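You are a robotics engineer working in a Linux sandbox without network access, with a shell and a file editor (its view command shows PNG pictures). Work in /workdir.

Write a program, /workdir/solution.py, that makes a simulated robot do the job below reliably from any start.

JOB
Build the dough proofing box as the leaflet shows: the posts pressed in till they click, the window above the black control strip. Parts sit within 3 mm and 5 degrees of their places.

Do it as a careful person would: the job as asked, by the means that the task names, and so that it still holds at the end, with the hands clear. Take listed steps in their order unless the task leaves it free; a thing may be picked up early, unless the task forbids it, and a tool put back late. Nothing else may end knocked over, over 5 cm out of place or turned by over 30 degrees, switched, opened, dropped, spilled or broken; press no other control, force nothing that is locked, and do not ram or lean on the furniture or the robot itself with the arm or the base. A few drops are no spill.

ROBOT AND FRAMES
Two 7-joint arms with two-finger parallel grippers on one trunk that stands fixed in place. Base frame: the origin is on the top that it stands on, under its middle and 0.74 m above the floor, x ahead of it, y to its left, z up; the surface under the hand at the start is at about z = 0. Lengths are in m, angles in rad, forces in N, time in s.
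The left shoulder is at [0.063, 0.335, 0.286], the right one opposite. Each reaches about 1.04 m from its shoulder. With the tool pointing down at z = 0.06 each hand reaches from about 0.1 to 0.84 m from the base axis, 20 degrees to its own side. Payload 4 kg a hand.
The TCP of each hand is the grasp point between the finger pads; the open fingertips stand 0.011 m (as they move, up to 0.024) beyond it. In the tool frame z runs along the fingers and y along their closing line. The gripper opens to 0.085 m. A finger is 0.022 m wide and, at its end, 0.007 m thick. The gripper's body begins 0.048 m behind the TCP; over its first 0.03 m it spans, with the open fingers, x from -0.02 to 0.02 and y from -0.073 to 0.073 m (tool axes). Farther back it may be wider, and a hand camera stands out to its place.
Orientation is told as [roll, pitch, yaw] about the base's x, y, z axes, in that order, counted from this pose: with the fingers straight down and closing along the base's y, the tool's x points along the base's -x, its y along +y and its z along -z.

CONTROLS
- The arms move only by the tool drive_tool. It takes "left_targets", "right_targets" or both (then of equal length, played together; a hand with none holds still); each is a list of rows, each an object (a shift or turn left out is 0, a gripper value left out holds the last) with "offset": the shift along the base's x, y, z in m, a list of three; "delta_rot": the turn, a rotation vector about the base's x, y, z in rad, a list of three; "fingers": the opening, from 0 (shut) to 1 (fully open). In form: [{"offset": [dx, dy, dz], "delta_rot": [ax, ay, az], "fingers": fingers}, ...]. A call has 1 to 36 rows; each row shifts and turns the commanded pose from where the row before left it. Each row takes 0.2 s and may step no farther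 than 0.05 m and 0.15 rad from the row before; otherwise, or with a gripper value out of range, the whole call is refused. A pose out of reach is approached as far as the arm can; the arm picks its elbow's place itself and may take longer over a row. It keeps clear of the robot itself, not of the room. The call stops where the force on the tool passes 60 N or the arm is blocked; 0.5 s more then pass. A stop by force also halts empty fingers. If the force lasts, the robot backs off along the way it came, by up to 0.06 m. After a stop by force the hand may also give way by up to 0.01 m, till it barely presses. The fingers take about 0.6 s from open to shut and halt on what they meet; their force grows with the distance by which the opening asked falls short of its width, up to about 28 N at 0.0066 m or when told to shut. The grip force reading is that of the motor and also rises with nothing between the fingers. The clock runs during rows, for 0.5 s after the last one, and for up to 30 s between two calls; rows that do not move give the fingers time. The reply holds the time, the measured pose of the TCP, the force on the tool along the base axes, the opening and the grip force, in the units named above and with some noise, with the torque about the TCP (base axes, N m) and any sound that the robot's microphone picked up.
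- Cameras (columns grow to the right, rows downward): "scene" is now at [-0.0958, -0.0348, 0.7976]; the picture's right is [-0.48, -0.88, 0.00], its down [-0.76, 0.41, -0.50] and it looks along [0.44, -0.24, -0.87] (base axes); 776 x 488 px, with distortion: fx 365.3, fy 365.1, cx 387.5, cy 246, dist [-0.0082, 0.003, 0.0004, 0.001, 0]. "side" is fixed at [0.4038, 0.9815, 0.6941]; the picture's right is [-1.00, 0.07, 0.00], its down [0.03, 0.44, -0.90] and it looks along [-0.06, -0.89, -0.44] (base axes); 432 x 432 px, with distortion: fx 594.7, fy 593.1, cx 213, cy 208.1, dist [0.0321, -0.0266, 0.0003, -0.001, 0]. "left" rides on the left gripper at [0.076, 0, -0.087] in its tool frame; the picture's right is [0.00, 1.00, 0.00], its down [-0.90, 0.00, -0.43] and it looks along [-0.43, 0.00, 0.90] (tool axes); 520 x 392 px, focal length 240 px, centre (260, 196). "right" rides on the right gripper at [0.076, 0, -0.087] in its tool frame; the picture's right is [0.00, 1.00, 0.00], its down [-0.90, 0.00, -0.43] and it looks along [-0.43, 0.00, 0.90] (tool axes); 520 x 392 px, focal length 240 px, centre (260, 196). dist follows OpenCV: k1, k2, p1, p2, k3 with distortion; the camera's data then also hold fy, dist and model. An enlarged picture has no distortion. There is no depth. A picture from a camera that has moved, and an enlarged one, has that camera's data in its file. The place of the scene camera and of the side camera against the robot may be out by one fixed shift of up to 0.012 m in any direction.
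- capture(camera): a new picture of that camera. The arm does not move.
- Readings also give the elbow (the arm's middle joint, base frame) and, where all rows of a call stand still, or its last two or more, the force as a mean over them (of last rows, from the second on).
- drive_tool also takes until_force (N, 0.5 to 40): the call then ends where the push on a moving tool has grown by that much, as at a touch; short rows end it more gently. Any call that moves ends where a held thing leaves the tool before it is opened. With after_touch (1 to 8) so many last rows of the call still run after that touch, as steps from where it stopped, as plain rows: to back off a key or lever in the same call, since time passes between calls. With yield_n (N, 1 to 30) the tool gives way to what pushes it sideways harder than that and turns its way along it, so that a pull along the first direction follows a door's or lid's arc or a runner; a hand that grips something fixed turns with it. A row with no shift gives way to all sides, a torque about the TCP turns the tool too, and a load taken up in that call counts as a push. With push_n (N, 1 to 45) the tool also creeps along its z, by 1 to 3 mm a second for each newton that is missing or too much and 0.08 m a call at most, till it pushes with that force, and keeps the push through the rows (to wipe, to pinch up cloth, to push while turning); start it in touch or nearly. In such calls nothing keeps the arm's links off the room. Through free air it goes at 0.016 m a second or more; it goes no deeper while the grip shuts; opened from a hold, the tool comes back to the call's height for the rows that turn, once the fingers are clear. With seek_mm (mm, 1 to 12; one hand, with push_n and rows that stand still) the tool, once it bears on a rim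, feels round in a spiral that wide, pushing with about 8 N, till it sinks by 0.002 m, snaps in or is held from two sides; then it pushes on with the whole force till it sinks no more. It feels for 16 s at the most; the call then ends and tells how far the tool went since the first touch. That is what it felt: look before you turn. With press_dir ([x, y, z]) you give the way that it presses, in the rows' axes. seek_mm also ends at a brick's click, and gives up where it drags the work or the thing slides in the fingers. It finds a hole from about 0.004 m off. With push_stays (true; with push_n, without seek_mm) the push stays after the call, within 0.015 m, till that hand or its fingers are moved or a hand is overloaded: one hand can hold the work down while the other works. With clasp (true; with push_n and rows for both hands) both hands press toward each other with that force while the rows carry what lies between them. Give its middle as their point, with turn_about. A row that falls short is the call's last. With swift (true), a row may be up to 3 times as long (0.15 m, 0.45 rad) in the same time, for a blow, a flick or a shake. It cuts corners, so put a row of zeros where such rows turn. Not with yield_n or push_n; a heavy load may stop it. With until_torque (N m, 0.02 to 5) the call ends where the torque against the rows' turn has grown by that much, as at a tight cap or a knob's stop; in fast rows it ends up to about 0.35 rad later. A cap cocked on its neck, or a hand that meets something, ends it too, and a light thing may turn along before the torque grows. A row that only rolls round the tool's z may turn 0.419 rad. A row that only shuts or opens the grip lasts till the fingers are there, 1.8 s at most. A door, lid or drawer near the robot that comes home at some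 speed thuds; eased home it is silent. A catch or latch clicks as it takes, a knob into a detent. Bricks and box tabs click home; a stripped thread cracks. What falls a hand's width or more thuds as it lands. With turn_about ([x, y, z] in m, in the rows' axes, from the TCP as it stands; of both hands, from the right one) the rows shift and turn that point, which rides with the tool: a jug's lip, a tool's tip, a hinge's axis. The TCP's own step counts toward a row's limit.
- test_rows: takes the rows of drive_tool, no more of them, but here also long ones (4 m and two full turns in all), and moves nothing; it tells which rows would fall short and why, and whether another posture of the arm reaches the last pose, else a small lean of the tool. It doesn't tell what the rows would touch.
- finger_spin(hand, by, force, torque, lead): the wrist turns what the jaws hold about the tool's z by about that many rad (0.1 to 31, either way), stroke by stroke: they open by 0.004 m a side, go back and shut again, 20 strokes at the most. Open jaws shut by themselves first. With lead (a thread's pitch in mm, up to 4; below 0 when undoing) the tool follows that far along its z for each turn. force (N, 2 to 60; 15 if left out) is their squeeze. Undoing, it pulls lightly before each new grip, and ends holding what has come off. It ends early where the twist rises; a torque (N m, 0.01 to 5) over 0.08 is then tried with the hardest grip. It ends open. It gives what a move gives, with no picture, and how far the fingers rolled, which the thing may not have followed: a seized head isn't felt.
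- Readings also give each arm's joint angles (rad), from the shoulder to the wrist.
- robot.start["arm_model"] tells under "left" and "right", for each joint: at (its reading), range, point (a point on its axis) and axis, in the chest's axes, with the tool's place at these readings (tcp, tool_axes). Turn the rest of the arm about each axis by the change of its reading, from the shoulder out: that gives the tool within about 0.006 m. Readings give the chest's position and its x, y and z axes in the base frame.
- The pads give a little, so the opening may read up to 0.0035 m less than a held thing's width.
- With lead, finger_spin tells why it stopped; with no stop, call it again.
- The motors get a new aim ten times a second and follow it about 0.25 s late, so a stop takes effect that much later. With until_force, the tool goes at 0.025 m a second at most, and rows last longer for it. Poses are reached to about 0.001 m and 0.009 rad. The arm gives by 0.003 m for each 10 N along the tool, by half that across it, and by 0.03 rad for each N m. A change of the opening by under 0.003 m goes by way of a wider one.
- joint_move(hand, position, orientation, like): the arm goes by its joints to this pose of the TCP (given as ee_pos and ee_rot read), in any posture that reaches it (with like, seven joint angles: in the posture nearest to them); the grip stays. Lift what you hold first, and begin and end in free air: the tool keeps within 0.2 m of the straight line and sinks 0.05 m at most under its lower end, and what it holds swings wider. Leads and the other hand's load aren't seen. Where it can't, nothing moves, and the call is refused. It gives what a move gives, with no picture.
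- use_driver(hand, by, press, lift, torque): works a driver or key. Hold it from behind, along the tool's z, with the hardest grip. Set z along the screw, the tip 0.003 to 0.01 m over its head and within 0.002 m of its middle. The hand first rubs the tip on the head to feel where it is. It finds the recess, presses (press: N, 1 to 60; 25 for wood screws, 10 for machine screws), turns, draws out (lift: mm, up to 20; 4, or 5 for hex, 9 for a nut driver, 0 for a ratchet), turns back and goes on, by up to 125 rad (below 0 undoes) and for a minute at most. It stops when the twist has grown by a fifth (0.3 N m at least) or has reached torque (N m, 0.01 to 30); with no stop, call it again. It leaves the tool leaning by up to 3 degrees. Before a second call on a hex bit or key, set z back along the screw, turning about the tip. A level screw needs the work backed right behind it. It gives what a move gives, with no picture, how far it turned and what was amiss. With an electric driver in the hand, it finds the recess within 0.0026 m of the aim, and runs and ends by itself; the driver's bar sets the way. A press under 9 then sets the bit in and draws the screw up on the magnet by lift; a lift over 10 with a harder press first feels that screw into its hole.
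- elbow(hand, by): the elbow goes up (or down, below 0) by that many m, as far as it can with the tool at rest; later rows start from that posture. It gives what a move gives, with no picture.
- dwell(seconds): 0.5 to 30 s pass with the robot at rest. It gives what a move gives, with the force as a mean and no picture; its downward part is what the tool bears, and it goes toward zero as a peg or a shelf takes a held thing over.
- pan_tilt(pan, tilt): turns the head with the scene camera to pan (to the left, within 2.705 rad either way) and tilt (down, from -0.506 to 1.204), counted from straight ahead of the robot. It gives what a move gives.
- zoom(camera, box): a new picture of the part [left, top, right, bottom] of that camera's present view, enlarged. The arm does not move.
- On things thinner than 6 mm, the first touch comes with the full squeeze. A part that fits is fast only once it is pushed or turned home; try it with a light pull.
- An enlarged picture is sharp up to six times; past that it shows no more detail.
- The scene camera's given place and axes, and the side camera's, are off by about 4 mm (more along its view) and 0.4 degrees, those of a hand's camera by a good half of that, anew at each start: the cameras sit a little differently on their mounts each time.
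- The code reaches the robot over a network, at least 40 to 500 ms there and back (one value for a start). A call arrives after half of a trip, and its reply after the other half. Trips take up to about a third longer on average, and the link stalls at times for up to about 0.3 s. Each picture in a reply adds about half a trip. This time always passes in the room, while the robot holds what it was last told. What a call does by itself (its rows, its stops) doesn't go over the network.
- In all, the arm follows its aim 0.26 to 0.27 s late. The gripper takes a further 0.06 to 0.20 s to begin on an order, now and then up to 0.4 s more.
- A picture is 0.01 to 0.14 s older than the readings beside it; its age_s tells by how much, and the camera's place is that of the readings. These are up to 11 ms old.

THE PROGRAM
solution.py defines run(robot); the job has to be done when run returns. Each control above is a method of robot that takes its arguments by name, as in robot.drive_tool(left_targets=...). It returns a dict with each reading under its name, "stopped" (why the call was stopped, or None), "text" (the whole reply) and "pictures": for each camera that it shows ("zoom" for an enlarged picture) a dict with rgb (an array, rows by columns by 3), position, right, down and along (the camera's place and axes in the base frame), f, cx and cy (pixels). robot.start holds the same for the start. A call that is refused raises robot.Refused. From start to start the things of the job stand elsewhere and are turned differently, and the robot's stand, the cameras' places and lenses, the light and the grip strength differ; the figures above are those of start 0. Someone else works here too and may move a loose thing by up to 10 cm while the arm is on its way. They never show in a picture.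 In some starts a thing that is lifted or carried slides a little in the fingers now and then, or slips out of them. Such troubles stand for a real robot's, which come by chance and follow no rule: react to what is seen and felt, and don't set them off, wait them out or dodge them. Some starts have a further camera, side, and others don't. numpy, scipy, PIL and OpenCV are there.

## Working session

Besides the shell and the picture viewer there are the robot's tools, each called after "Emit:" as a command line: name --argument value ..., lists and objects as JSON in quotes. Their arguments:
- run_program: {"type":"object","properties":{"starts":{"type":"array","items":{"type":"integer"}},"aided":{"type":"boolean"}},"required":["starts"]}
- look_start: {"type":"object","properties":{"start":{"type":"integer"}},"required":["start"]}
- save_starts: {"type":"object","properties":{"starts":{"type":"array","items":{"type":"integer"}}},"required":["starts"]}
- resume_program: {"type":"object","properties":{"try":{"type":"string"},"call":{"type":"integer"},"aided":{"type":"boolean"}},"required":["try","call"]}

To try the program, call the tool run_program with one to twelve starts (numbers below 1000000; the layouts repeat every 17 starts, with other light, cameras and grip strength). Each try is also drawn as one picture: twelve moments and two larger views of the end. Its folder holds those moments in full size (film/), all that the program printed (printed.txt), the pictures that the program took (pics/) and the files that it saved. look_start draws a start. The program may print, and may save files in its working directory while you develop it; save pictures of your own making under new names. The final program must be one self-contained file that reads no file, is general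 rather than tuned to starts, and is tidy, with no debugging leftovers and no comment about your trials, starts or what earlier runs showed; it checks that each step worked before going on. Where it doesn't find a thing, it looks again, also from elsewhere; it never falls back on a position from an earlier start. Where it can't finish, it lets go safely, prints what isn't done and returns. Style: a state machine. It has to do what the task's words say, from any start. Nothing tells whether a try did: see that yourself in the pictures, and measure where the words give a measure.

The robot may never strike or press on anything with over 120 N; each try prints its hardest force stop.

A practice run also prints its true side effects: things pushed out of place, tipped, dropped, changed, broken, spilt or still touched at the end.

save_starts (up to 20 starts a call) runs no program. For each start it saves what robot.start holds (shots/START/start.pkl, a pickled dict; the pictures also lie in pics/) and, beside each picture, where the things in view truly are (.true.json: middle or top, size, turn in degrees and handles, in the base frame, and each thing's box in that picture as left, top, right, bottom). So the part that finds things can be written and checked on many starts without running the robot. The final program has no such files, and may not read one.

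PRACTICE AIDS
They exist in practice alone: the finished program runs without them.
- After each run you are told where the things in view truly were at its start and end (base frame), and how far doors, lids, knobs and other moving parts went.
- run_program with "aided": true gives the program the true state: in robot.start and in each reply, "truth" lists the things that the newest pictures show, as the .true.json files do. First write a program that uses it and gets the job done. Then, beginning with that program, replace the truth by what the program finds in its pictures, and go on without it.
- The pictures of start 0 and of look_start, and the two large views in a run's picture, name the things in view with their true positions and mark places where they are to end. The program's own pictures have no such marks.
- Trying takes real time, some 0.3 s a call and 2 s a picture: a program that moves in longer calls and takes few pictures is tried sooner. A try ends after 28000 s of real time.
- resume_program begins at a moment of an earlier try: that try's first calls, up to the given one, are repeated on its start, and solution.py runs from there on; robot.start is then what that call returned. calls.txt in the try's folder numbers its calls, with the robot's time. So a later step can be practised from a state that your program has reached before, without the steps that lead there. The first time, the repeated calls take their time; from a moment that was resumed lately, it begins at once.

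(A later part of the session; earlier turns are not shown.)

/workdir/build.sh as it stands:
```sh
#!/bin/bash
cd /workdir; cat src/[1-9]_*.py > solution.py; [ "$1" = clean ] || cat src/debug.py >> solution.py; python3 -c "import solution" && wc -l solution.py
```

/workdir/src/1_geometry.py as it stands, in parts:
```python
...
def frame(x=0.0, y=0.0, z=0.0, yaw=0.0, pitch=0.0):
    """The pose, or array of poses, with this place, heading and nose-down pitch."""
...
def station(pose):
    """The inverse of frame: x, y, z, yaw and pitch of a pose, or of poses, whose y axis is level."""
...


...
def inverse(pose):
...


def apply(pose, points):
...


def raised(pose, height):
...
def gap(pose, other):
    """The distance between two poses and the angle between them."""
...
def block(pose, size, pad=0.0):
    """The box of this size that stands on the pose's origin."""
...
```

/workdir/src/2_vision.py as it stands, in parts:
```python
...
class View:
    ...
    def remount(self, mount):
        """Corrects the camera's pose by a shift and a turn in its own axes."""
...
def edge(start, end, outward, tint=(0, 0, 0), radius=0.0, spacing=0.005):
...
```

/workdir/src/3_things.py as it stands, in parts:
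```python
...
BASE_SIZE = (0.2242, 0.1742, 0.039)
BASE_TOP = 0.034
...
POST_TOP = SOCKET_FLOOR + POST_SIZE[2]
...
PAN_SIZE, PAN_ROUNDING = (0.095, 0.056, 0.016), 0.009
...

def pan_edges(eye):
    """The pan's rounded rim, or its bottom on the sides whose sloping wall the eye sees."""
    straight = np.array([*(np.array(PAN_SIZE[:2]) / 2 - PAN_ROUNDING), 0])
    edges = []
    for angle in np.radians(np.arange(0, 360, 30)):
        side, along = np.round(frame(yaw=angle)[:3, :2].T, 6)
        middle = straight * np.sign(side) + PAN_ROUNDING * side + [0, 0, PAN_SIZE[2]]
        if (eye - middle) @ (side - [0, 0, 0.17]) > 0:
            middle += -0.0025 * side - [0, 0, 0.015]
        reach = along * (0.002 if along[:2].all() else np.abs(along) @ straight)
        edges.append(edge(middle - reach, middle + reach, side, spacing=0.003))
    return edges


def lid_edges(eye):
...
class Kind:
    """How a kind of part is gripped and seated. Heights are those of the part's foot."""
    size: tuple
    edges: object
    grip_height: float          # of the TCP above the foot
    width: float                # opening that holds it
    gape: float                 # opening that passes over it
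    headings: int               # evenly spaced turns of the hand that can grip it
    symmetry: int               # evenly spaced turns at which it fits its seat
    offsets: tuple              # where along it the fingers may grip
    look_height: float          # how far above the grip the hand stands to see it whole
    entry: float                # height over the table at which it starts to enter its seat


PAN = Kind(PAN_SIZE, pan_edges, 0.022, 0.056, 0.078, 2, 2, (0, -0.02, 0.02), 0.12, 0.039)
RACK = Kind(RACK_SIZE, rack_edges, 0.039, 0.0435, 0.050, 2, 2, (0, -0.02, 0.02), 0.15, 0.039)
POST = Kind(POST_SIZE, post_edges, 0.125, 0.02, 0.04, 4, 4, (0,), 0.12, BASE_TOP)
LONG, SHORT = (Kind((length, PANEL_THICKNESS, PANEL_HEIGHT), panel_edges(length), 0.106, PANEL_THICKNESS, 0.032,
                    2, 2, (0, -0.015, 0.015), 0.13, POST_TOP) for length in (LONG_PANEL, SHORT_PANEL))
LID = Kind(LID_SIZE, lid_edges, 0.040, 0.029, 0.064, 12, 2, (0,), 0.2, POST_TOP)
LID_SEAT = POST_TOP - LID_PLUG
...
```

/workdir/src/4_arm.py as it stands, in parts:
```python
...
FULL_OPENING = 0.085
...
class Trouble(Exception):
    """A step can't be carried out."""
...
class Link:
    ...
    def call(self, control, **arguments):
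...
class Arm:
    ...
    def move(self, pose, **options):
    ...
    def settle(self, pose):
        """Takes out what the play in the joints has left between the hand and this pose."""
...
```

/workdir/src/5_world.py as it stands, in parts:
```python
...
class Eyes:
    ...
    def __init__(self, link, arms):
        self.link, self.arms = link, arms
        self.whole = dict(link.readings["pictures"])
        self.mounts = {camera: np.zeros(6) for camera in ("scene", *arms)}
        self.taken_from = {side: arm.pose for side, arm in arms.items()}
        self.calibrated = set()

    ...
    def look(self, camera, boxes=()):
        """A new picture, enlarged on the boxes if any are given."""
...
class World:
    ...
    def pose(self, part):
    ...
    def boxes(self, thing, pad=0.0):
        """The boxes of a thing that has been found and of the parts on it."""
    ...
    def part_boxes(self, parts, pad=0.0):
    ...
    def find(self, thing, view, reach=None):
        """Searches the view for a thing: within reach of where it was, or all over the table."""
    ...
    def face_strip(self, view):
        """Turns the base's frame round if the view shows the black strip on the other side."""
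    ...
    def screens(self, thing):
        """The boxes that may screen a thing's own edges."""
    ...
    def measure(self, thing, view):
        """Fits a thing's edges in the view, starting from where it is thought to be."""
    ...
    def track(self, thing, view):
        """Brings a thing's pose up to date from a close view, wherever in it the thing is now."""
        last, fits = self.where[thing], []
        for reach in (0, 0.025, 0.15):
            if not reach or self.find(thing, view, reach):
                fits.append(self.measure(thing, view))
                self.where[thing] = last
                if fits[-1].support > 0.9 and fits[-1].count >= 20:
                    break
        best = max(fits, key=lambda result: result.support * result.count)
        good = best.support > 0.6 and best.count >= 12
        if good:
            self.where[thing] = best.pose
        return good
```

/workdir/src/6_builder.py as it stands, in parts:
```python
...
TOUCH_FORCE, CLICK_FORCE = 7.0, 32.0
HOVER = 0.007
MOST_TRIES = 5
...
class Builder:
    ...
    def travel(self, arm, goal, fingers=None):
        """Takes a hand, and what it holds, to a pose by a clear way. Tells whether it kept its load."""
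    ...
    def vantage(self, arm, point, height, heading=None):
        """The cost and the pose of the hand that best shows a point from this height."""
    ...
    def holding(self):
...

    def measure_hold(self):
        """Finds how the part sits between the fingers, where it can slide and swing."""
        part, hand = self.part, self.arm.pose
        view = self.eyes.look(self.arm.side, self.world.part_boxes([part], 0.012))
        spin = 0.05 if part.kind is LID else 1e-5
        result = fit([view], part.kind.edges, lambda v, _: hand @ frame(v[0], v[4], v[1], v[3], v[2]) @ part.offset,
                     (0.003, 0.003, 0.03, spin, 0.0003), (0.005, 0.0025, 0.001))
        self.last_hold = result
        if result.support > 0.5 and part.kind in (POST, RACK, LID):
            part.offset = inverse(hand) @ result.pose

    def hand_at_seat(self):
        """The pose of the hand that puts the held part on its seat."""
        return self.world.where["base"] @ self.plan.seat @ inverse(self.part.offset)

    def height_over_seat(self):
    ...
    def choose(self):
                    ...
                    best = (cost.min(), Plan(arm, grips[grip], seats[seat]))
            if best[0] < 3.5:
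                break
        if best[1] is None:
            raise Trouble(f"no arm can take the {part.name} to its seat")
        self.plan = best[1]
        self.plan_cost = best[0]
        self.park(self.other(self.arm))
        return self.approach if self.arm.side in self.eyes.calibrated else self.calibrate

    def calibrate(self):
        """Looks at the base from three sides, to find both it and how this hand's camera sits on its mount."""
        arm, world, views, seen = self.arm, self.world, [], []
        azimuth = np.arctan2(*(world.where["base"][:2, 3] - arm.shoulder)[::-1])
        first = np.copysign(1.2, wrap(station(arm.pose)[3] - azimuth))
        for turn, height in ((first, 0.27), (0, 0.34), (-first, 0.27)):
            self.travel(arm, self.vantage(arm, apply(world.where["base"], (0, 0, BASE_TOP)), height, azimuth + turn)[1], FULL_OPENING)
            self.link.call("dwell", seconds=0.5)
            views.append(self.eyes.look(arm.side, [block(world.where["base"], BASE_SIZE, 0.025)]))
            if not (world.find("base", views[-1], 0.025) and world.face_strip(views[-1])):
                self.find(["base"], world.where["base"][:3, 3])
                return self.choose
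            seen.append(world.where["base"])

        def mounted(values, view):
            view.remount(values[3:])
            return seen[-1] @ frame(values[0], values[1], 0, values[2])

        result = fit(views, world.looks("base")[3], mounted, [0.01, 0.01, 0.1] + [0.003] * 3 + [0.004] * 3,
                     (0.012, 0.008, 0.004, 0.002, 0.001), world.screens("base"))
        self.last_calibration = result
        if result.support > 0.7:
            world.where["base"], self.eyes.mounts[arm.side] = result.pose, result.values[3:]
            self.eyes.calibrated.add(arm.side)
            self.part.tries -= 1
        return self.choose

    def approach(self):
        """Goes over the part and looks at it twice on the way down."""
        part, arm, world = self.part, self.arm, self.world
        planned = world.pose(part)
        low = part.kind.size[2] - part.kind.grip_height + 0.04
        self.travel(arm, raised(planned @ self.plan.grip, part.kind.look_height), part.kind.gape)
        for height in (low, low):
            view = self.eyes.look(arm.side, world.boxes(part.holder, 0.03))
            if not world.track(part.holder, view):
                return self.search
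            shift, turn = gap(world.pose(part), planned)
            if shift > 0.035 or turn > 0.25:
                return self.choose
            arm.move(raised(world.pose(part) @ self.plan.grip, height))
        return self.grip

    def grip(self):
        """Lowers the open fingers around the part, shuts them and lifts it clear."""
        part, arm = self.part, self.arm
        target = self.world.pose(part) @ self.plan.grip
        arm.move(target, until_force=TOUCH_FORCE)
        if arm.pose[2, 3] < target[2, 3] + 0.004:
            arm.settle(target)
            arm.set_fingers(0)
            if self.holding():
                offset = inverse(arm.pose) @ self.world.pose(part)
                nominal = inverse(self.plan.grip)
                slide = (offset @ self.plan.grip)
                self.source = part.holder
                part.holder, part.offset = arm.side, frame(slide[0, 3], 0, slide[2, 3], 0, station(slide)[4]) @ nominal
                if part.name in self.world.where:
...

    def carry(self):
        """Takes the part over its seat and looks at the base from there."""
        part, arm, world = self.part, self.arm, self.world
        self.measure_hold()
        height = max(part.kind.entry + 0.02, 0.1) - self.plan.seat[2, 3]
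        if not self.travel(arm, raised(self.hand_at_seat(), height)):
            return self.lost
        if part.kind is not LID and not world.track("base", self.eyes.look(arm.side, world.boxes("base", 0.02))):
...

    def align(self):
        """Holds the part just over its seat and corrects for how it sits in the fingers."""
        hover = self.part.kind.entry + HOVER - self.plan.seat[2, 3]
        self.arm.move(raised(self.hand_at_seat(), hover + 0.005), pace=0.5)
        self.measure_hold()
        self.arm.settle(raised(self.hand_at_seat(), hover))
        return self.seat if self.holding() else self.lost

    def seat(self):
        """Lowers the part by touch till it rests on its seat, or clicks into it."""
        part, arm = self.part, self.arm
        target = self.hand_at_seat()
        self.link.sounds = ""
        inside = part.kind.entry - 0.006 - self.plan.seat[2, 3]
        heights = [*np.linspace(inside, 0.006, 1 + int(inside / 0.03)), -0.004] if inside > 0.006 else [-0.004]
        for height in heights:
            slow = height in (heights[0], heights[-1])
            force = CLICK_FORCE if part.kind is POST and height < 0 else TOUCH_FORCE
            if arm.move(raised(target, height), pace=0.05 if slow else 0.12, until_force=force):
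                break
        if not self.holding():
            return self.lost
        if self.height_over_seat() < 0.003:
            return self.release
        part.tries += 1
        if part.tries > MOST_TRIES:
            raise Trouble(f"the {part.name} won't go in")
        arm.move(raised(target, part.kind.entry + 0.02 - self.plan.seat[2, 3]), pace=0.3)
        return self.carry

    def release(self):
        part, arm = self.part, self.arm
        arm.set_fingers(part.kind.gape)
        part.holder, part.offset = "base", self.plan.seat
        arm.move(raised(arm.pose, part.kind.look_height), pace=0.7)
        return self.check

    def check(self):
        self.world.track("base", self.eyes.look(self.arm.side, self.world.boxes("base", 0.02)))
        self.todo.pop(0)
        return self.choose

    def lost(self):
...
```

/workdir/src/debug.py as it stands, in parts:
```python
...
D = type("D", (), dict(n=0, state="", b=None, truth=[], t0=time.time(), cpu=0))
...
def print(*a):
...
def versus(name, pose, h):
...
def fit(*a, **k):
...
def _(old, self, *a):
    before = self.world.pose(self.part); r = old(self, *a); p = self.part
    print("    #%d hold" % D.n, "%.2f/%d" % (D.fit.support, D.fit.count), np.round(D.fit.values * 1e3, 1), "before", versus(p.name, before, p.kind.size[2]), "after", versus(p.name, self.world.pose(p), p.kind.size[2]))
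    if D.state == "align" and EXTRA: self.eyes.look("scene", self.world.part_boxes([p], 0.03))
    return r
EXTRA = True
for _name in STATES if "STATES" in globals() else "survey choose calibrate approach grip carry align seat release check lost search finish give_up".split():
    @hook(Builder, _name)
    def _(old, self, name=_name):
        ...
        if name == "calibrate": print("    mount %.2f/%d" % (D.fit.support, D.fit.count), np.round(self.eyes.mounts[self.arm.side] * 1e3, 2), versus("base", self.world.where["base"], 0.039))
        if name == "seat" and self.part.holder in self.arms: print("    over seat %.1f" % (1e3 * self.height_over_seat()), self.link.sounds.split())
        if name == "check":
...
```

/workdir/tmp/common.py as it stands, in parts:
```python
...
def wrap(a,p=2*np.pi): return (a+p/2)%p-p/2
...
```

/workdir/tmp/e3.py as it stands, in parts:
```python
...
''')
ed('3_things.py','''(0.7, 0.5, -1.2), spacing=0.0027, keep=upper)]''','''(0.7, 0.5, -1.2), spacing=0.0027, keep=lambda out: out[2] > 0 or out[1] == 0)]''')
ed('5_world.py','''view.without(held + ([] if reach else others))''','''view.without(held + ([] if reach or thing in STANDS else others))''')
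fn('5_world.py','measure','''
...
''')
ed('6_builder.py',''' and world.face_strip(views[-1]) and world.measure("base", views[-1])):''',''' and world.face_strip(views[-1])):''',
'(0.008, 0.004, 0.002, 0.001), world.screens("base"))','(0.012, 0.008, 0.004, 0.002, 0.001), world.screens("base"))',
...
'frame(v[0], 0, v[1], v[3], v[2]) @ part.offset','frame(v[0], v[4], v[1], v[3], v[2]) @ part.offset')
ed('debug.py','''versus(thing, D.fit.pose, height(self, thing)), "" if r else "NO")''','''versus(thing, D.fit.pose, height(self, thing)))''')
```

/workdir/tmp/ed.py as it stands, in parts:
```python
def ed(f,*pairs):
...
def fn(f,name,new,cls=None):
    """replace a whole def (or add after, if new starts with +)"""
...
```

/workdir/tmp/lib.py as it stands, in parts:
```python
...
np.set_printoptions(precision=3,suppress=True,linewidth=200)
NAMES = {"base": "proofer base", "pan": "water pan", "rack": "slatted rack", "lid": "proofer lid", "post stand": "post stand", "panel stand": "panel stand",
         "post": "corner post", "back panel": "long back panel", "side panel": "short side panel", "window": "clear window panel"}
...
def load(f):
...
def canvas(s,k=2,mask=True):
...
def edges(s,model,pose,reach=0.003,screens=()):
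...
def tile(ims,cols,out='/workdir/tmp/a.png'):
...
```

View /workdir/tmp/a.png

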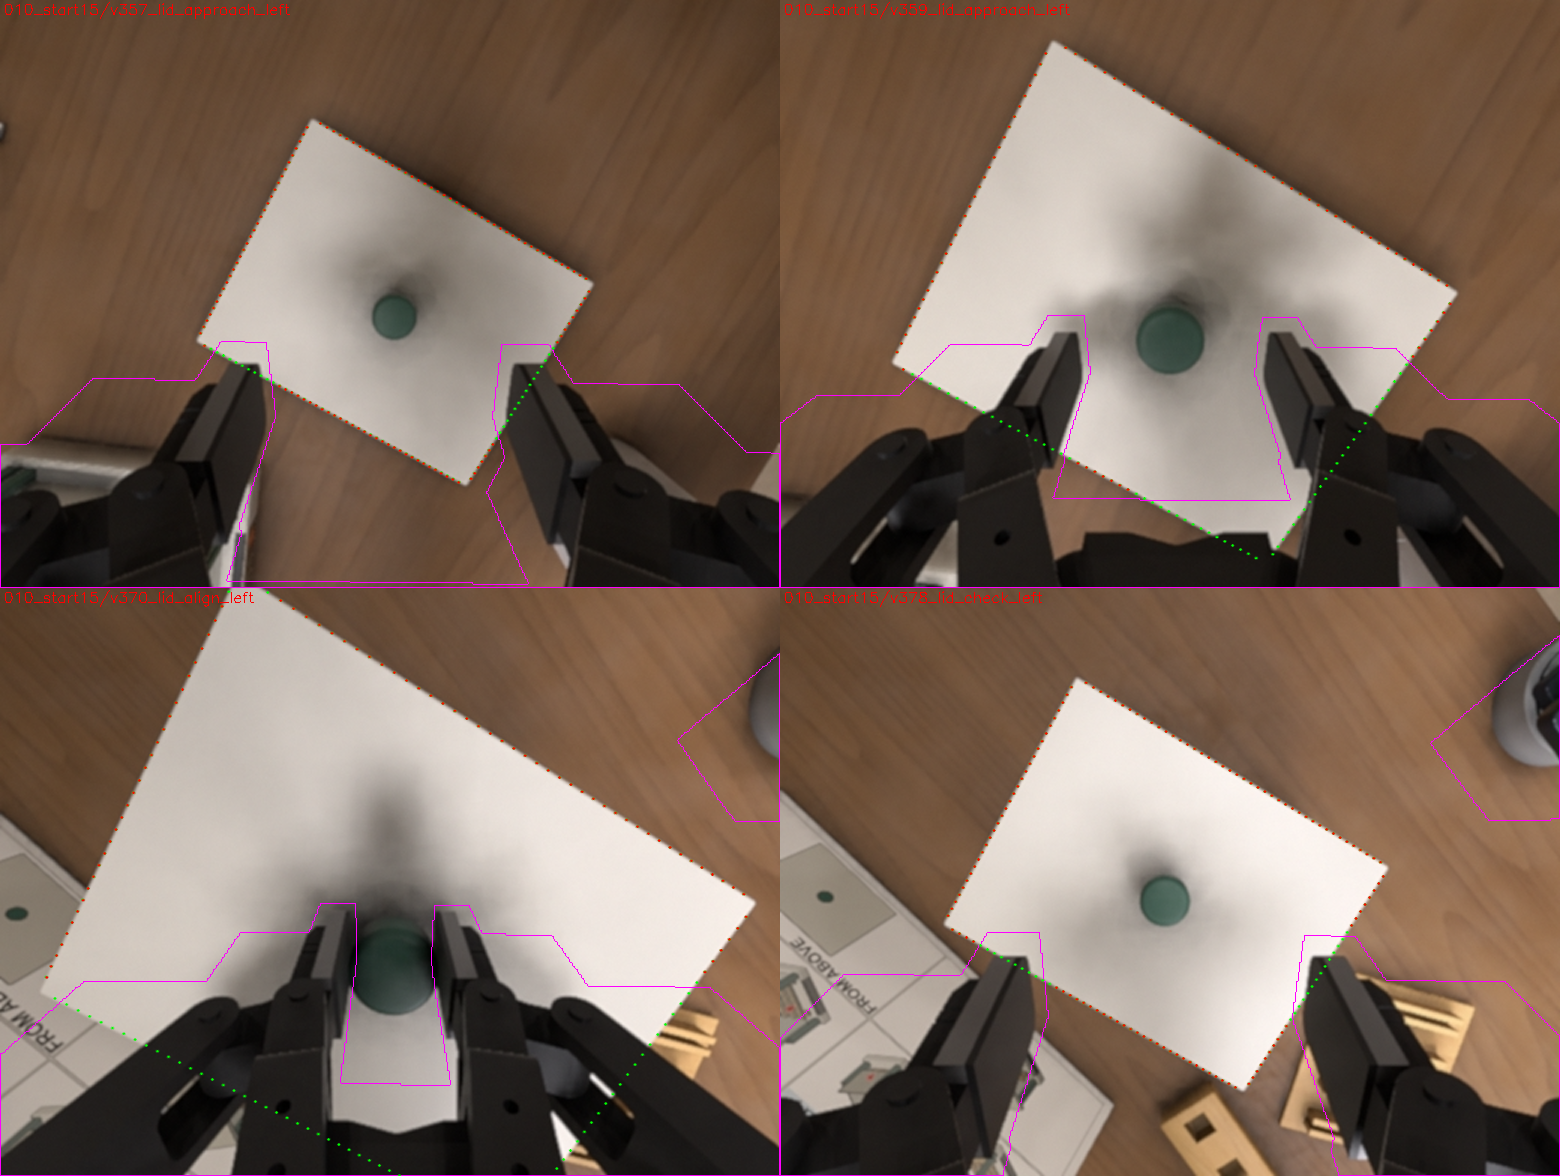

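```bash
cd /workdir && cat > tmp/e1.py <<'E'
exec(open('/workdir/tmp/ed.py').read())
f='6_builder.py'
fn(f,'measure_hold','''
    def measure_hold(self):
        """Finds how the part sits between the fingers, where it can slide and swing."""
        part, hand = self.part, self.arm.pose
        view = self.eyes.look(self.arm.side, self.world.part_boxes([part], 0.015))
        panel = part.kind in (LONG, SHORT)
        prior = (0.002, 0.0003, 0.003, 0.05 if part.kind is LID else 1e-5, 0.002 if panel else 0.02)
        fits = [fit([view], part.kind.edges, lambda v, _: hand @ frame(0, 0, -drop) @ frame(*v) @ part.offset,
                    prior, (0.004, 0.002, 0.0008)) for drop in (0, 0.005, 0.01)]
        result = max(fits, key=lambda result: result.support - 5 * gap(result.pose, hand @ part.offset)[0])
        self.last_hold = result
        if result.support > 0.6 and not panel:
            part.offset = inverse(hand) @ result.pose
''')
fn(f,'calibrate','''
    def calibrate(self):
        """Looks at the base from four places, to find both it and how this hand's camera sits on its mount."""
        arm, world, views = self.arm, self.world, []
        azimuth = np.arctan2(*(world.where["base"][:2, 3] - arm.shoulder)[::-1])
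        first = np.copysign(1.2, wrap(station(arm.pose)[3] - azimuth))
        for turn, aside in ((first, 0), (0, 0.08), (0, -0.08), (-first, 0)):
            aim = apply(frame(*world.where["base"][:2, 3], BASE_TOP, azimuth), (0, aside, 0))
            self.travel(arm, self.vantage(arm, aim, 0.3, azimuth + turn)[1], FULL_OPENING)
            self.link.call("dwell", seconds=0.5)
            views.append(self.eyes.look(arm.side, [block(world.where["base"], BASE_SIZE, 0.025)]))
            if not (world.find("base", views[-1], 0.025) and world.face_strip(views[-1])):
                self.find(["base"], world.where["base"][:3, 3])
                return self.choose

        def mounted(values, view):
            view.remount(values[3:])
            return world.where["base"] @ frame(values[0], values[1], 0, values[2])

        result = fit(views, base_edges, mounted, [0.01, 0.01, 0.1] + [0.003] * 3 + [0.005] * 3,
                     (0.012, 0.008, 0.004, 0.002, 0.001), world.screens("base"))
        if result.support > 0.8:
            world.where["base"], self.eyes.mounts[arm.side] = result.pose, result.values[3:]
            self.eyes.calibrated.add(arm.side)
            self.part.tries -= 1
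        return self.choose
''')
fn(f,'approach','''
    def approach(self):
        """Goes over the part and looks at it twice on the way down."""
        part, arm, world = self.part, self.arm, self.world
        planned = world.pose(part)
        self.travel(arm, raised(planned @ self.plan.grip, part.kind.look_height), part.kind.gape)
        for close in (False, True):
            if close:
                arm.move(raised(world.pose(part) @ self.plan.grip, part.kind.size[2] - part.kind.grip_height + 0.04))
            if not world.track(part.holder, self.eyes.look(arm.side, world.boxes(part.holder, 0.03))):
                return self.search
            shift, turn = gap(world.pose(part), planned)
            if shift > 0.035 or turn > 0.25:
                return self.choose
        return self.grip
''')
ed(f,'''        arm.move(target, until_force=TOUCH_FORCE)
''','''        arm.move(raised(target, part.kind.size[2] - part.kind.grip_height + 0.032))
        arm.move(target, until_force=TOUCH_FORCE)
''')
fn(f,'carry','''
    def carry(self):
        """Takes the part over its seat."""
        self.measure_hold()
        height = max(self.part.kind.entry + 0.02, 0.09) - self.plan.seat[2, 3]
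        return self.align if self.travel(self.arm, raised(self.hand_at_seat(), height)) else self.lost
''')
fn(f,'align','''
    def align(self):
        """Looks at the base and at how the part sits in the fingers, and holds the part just over its seat."""
        part, arm, world = self.part, self.arm, self.world
        if part.kind is not LID and not world.track("base", self.eyes.look(arm.side, world.boxes("base", 0.02))):
            raise Trouble("lost the base")
        self.measure_hold()
        hover = raised(self.hand_at_seat(), part.kind.entry + HOVER - self.plan.seat[2, 3])
        arm.move(hover, pace=0.5)
        arm.settle(hover)
        return self.seat if self.holding() else self.lost
''')
fn(f,'seat','''
    def seat(self):
        """Lowers the part by touch till it rests on its seat."""
        part, arm = self.part, self.arm
        target = self.hand_at_seat()
        self.link.sounds = ""
        inside = part.kind.entry - 0.008 - self.plan.seat[2, 3]
        for height in [*np.arange(inside, 0.015, -0.03), -0.005]:
            entering = height == inside or part.kind not in (LONG, SHORT)
            if arm.move(raised(target, height), pace=0.05 if entering else 0.12, until_force=TOUCH_FORCE * (1 if entering else 2)):
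                break
        if not self.holding():
            return self.lost
        if self.height_over_seat() < part.kind.slack:
            return self.press if part.kind in (POST, LONG, SHORT) else self.release
        return self.retry

    def press(self):
        """Presses the part home till it clicks."""
        for force in (15, 25, 38):
            if "snap" not in self.link.sounds:
                self.arm.move(raised(self.arm.pose, -0.006 - 0.0003 * force), pace=0.05, until_force=force)
        if not self.holding():
            return self.lost
        return self.release if "snap" in self.link.sounds or self.part.kind is not POST else self.retry

    def retry(self):
        part = self.part
        part.tries += 1
        if part.tries > MOST_TRIES:
            raise Trouble(f"the {part.name} won't go in")
        self.arm.move(raised(self.arm.pose, part.kind.entry + 0.025 - self.world.pose(part)[2, 3]), pace=0.3)
        return self.align if self.holding() else self.lost
''')
ed('3_things.py','''enter its seat
''','''enter its seat
    slack: float                # how far above its seat a touch may stop it once it has entered
''','0.12, 0.039)','0.12, 0.039, 0.012)','0.15, 0.039)','0.15, 0.039, 0.008)','0.12, BASE_TOP)','0.12, BASE_TOP, 0.013)',
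'0.13, POST_TOP)','0.13, POST_TOP, 0.02)','0.2, POST_TOP)','0.2, POST_TOP, 0.004)')
ed('5_world.py','fits[-1].support > 0.9 and','fits[-1].support > 0.94 and')
d='debug.py'
ed(d,'seat release','seat press retry release',
'''    print("    #%d hold" % D.n, "%.2f/%d" % (D.fit.support, D.fit.count), np.round(D.fit.values * 1e3, 1), "before", versus(p.name, before, p.kind.size[2]), "after", versus(p.name, self.world.pose(p), p.kind.size[2]))''',
'''    h = self.last_hold; nominal = self.arm.pose @ inverse(self.plan.grip)
    print("    #%d hold" % D.n, "%.2f/%d" % (h.support, h.count), "nominal", versus(p.name, nominal, p.kind.size[2]), "fit", versus(p.name, h.pose, p.kind.size[2]), "p%.1f" % np.degrees(station(inverse(nominal) @ h.pose)[4]))''',
'if name == "seat" and','if name in ("seat", "press") and')
E
python3 tmp/e1.py; cat > tmp/t.py <<'E'
exec(open('/workdir/tmp/lib.py').read())
for f in sorted(glob.glob('/workdir/runs/010*/v*_carry_[lr]*.pkl')+glob.glob('/workdir/runs/010*/v*_align_[lr]*.pkl')):
    s=load(f); p=s.part
    if p.kind in (LONG,SHORT): continue
    p.offset=inverse(s.b.plan.grip); b=s.b; b.eyes.look=lambda *a:s.v
    n=s.w.pose(p); t=time.process_time(); b.measure_hold(); h=b.last_hold
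    print(f[-32:-4].split('/')[-1],'%.2f/%d'%(h.support,h.count),versus(s.T,p.name,n,p.kind.size[2]),versus(s.T,p.name,h.pose,p.kind.size[2]),'p%.1f %.1fs'%(np.degrees(station(inverse(n)@h.pose)[4]),time.process_time()-t))
for tag in (212,226,240,254,288,355):
    s=load('010_start15:%d'%tag); r=s.w.measure('base',s.v); print(tag,'%.2f/%d'%(r.support,r.count))
E
python3 tmp/t.py | sed 's/ tilt0//g' | awk 'NR%2==1 || NR>48'
```

```text
v029_pan_carry_right 0.87/55  T-E(0.1 -0.2 -0.1 y1.3)  T-E(1.4 0.2 1.5 y1.3) p-2.3 0.2s
v033_pan_align_right 0.98/64  T-E(0.2 -0.2 0.0 y1.2)  T-E(1.5 0.4 2.4 y1.2) p-4.3 0.2s
v056_rack_carry_right 0.93/99  T-E(-0.3 0.2 0.7 y0.4)  T-E(0.5 0.3 0.7 y0.4) p-0.3 0.1s
v079_post1_carry_right 0.93/67  T-E(1.6 0.1 -0.6 y-1.3)  T-E(1.4 0.2 -0.2 y-1.3) p-0.1 0.1s
v083_post1_align_right 0.75/54  T-E(1.3 0.2 -0.6 y-1.2)  T-E(0.3 0.3 0.5 y-1.2) p0.2 0.1s
v106_post2_carry_right 0.73/47  T-E(-0.5 0.5 -0.6 y0.1)  T-E(-0.2 0.5 -0.6 y0.1) p0.5 0.1s
v116_post2_carry_right 0.77/51  T-E(-0.5 0.1 -0.2 y0.7)  T-E(-0.3 0.3 5.3 y0.7) p-0.1 0.1s
v120_post2_align_right 0.85/55  T-E(-0.4 0.1 0.3 y0.7 tilt1)  T-E(-0.3 0.3 5.3 y0.7 tilt1) p-0.3 0.1s
v176_post3_carry_left 0.95/63  T-E(-1.1 -0.0 -0.0 y-0.2)  T-E(-0.4 0.4 0.3 y-0.2) p0.4 0.1s
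v199_post4_carry_left 0.93/65  T-E(-2.3 -0.5 0.7 y-1.0)  T-E(-1.6 -0.3 0.3 y-1.0) p0.2 0.2s
v203_post4_align_left 0.88/67  T-E(-2.0 -0.5 1.2 y-0.5)  T-E(-1.1 -0.0 10.8 y-0.5) p-0.1 0.1s
v370_lid_align_left 1.00/78  T-E(-0.3 1.7 -0.3 y-0.4 tilt1)  T-E(-0.3 0.2 0.3 y-0.5 tilt1) p-0.1 0.1s
v032_pan_carry_right 0.80/49  T-E(-1.8 -0.1 0.1 y0.2)  T-E(4.0 0.1 4.3 y0.2) p-0.4 0.1s
v041_pan_carry_right 0.80/51  T-E(-1.0 0.0 -0.9 y-0.2)  T-E(-0.1 0.3 1.8 y-0.2) p3.0 0.2s
v045_pan_align_right 0.76/48  T-E(-1.5 -0.3 -0.6 y-0.2)  T-E(-0.9 0.2 1.9 y-0.2) p2.7 0.1s
v068_rack_carry_right 0.98/102  T-E(-0.3 -0.5 1.6 y-0.7 tilt1)  T-E(0.0 -0.2 0.9 y-0.7 tilt1) p-0.3 0.1s
v102_post1_carry_left 0.84/59  T-E(-0.5 -0.4 1.2 y0.3)  T-E(-0.2 -0.9 -1.2 y0.3) p-0.1 0.1s
v106_post1_align_left 0.99/69  T-E(-1.3 0.1 1.4 y0.3)  T-E(-0.8 -0.3 -0.0 y0.3) p-0.1 0.1s
v129_post2_carry_left 0.97/62  T-E(0.8 0.6 1.1 y-0.4)  T-E(-0.6 -0.0 2.3 y-0.4) p0.9 0.1s
v154_post3_carry_left 0.92/66  T-E(-0.1 -0.5 -1.1 y-0.1 tilt1)  T-E(1.4 -1.2 -1.4 y-0.1 tilt1) p-0.1 0.2s
v158_post3_align_left 0.97/70  T-E(-0.4 -0.8 -0.4 y-0.5)  T-E(0.4 -0.2 -1.0 y-0.5) p0.0 0.2s
v168_post3_carry_left 0.51/37  T-E(3.0 -0.1 0.1 y0.5 tilt1)  T-E(-0.1 0.2 5.2 y0.5 tilt1) p-0.4 0.2s
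v193_post4_carry_left 0.94/67  T-E(3.0 -0.5 -0.4 y-1.0)  T-E(1.3 -1.1 -1.2 y-1.0) p-0.2 0.2s
v043_pan_carry_right 0.89/57  T-E(0.2 0.2 -1.2 y-0.2)  T-E(-3.5 0.9 1.1 y-0.2) p1.9 0.2s
v033_pan_carry_right 0.74/46  T-E(1.1 -0.1 -0.6 y0.2)  T-E(-2.2 0.2 4.3 y0.2) p-1.8 0.2s
v035_pan_align_right 0.80/52  T-E(1.0 -0.2 -4.3 y-0.3)  T-E(2.1 0.2 2.6 y-0.3) p-4.1 0.2s
v042_pan_carry_right 0.76/50  T-E(0.8 -0.3 -3.9 y-0.2)  T-E(1.7 -0.1 3.6 y-0.2) p-3.9 0.1s
v044_pan_carry_right 0.84/54  T-E(0.4 -0.3 -4.1 y-0.2)  T-E(-2.4 0.1 4.4 y-0.2) p-2.0 0.1s
v046_pan_align_right 0.80/53  T-E(1.0 -0.2 -3.7 y-0.2)  T-E(2.1 -0.0 4.0 y-0.2) p-3.7 0.1s
v053_pan_carry_right 0.76/50  T-E(0.8 -0.4 -4.0 y-0.2)  T-E(1.9 -0.2 3.5 y-0.2) p-3.9 0.1s
v055_pan_carry_right 0.83/52  T-E(1.2 -0.3 -4.6 y-0.2)  T-E(-1.7 -0.0 3.8 y-0.2) p-2.0 0.1s
v057_pan_align_right 0.79/53  T-E(0.5 -0.2 -3.4 y-0.2)  T-E(1.5 -0.3 4.1 y-0.2) p-3.9 0.1s
v064_pan_carry_right 0.78/52  T-E(1.1 -0.5 -4.2 y-0.3)  T-E(1.9 -0.0 3.6 y-0.3) p-3.9 0.1s
v066_pan_carry_right 0.78/50  T-E(1.0 -0.2 -4.4 y-0.4 tilt1)  T-E(-1.9 0.1 4.0 y-0.4 tilt1) p-1.9 0.1s
v068_pan_align_right 0.78/51  T-E(1.6 -0.2 -3.6 y-0.3)  T-E(2.4 -0.1 3.8 y-0.3) p-3.8 0.1s
v075_pan_carry_right 0.77/51  T-E(0.9 -0.0 -4.2 y-0.1)  T-E(1.9 0.2 3.5 y-0.1) p-3.8 0.1s
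v077_pan_carry_right 0.83/53  T-E(0.6 0.3 -3.8 y-0.1)  T-E(-2.0 0.6 4.6 y-0.1) p-1.9 0.1s
v079_pan_align_right 0.82/54  T-E(1.3 0.3 -3.5 y-0.1)  T-E(2.3 0.4 3.7 y-0.1) p-3.9 0.1s
212 0.89/226
226 0.86/238
240 0.86/353
254 0.94/293
288 0.95/368
355 0.76/187
```

```bash
cd /workdir && cat > tmp/t.py <<'E'
exec(open('/workdir/tmp/lib.py').read())
ims=[]
for tag in ('15:033','3:032','9:033','5:043'):
    s=load('010_start'+tag); p=s.part
    P=s.b.arm.pose@inverse(s.b.plan.grip)
    t=[t for t in s.T if t['name']=='water pan'][0]; P[:3,3]=np.array(t['centre'])-[0,0,0.008]
    canvas(s,2.2,False); edges(s,pan_edges,P,0.002); ims.append(s.img[60:800,300:850])
tile(ims,4)
E
python3 tmp/t.py
```

```text
(no output)
```

View /workdir/tmp/a.png

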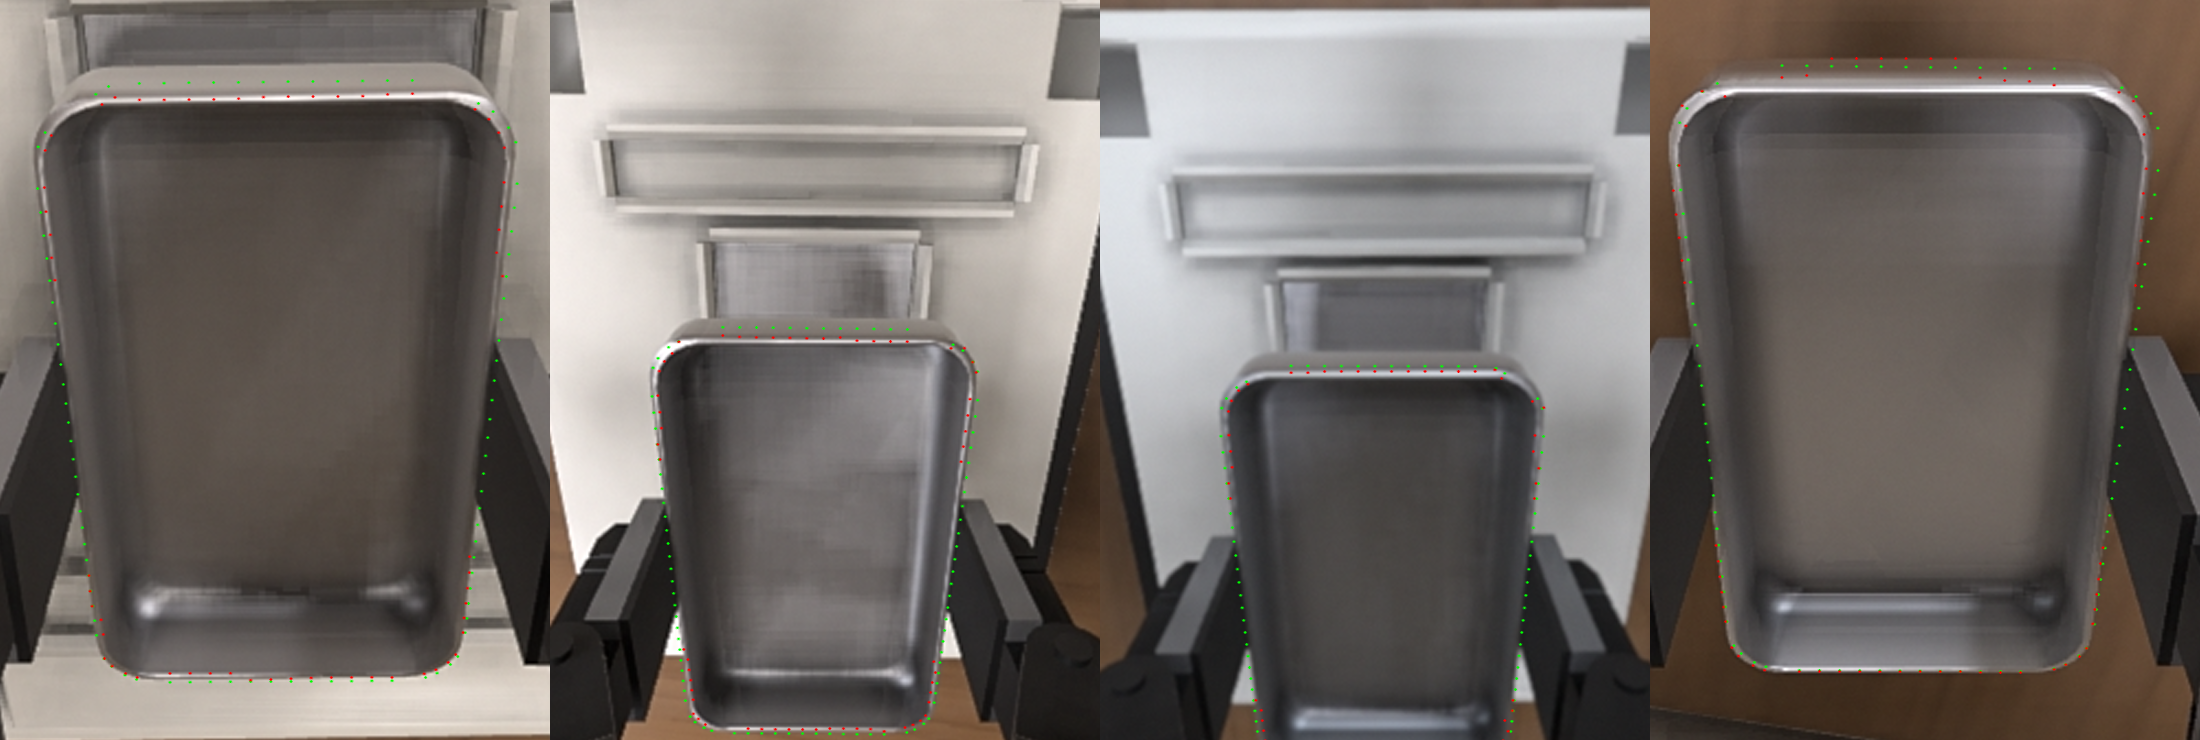

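```bash
cd /workdir && cat > tmp/e1.py <<'E'
exec(open('/workdir/tmp/ed.py').read())
fn('3_things.py','pan_edges','''
def pan_edges(eye):
    """The pan's rounded rim: its outer edge, or its inner one where the eye sees the wall from outside."""
    straight = np.array([*(np.array(PAN_SIZE[:2]) / 2 - PAN_ROUNDING), 0])
    edges = []
    for angle in np.radians(np.arange(0, 360, 30)):
        side, along = np.round(frame(yaw=angle)[:3, :2].T, 6)
        middle = straight * np.sign(side) + (PAN_ROUNDING - 0.0003) * side + [0, 0, PAN_SIZE[2] - 0.0003]
        inner = (eye - middle) @ side > 0
        middle -= 0.001 * inner * side
        reach = along * (0.002 if along[:2].all() else np.abs(along) @ straight)
        edges.append(edge(middle - reach, middle + reach, side, (0, -inner.astype(int), 0), spacing=0.003))
    return edges
''')
ed('6_builder.py','0.002 if panel else 0.02)','0.0002 if panel or part.kind is PAN else 0.01)')
ed('6_builder.py','result.support - 5 * gap','result.support - 20 * gap')
E
python3 tmp/e1.py; cat > tmp/t.py <<'E'
exec(open('/workdir/tmp/lib.py').read())
for f in sorted(glob.glob('/workdir/runs/010*/v*_pan_carry_[lr]*.pkl')+glob.glob('/workdir/runs/010*/v*_pan_align_[lr]*.pkl'))[:12]:
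    s=load(f); p=s.part
    p.offset=inverse(s.b.plan.grip); b=s.b; b.eyes.look=lambda *a:s.v
    n=s.w.pose(p); t=time.process_time(); b.measure_hold(); h=b.last_hold
    print(f[-32:-4].split('/')[-1],'%.2f/%d'%(h.support,h.count),versus(s.T,p.name,n,p.kind.size[2]),versus(s.T,p.name,h.pose,p.kind.size[2]))
for f in sorted(glob.glob('/workdir/runs/010*/v*_pan_approach_[lr]*.pkl')):
    s=load(f); s.w.track('pan',s.v); r=s.w.measure('pan',s.v); print('%.2f/%d'%(r.support,r.count),versus(s.T,'pan',r.pose,0.016))
E
python3 tmp/t.py | sed 's/ tilt0//g'; ./build.sh
```

```text
v029_pan_carry_right 0.97/62  T-E(0.1 -0.2 -0.1 y1.3)  T-E(0.8 0.5 -0.4 y1.3)
v031_pan_carry_right 0.73/45  T-E(1.2 -0.4 -0.8 y0.6)  T-E(1.4 -0.3 -0.4 y0.6)
v033_pan_align_right 0.78/51  T-E(0.2 -0.2 0.0 y1.2)  T-E(1.2 0.3 -0.9 y1.2)
v030_pan_carry_right 0.83/53  T-E(-2.1 -0.2 -0.1 y0.4)  T-E(-1.0 0.4 0.8 y0.4)
v032_pan_carry_right 0.75/46  T-E(-1.8 -0.1 0.1 y0.2)  T-E(0.1 0.3 1.2 y0.2)
v034_pan_align_right 0.59/37  T-E(-1.4 -0.6 -0.8 y0.3)  T-E(0.4 -0.0 0.6 y0.3)
v041_pan_carry_right 0.81/51  T-E(-1.0 0.0 -0.9 y-0.2)  T-E(0.7 0.9 -0.2 y-0.2)
v043_pan_carry_right 0.71/42  T-E(-2.1 -0.1 -0.4 y-0.1)  T-E(-0.0 0.6 0.4 y-0.1)
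v045_pan_align_right 0.60/38  T-E(-1.5 -0.3 -0.6 y-0.2)  T-E(0.3 0.4 0.5 y-0.2)
v043_pan_carry_right 0.72/47  T-E(0.2 0.2 -1.2 y-0.2)  T-E(-0.2 0.6 -0.6 y-0.2)
v031_pan_carry_right 0.95/61  T-E(0.4 0.3 -0.5 y0.2)  T-E(0.0 0.4 0.5 y0.2)
v033_pan_carry_right 0.84/52  T-E(1.1 -0.1 -0.6 y0.2)  T-E(1.4 0.0 -0.6 y0.2)
1.00/90  T-E(-0.0 0.2 0.0 y0.8)
1.00/90  T-E(0.3 0.3 0.0 y1.0)
0.83/75  T-E(0.3 0.5 0.0 y-0.3)
0.97/87  T-E(0.0 0.5 0.0 y-0.2)
1.00/90  T-E(-1.0 -0.2 0.0 y-0.8)
1.00/90  T-E(-1.0 0.1 0.0 y-0.8)
1.00/90  T-E(-0.2 0.0 0.0 y-0.6)
1.00/90  T-E(-0.1 0.2 0.0 y-0.4)
0.98/88  T-E(0.5 0.2 0.0 y-0.7)
0.98/88  T-E(0.5 0.4 0.0 y-0.6)
1485 solution.py
```

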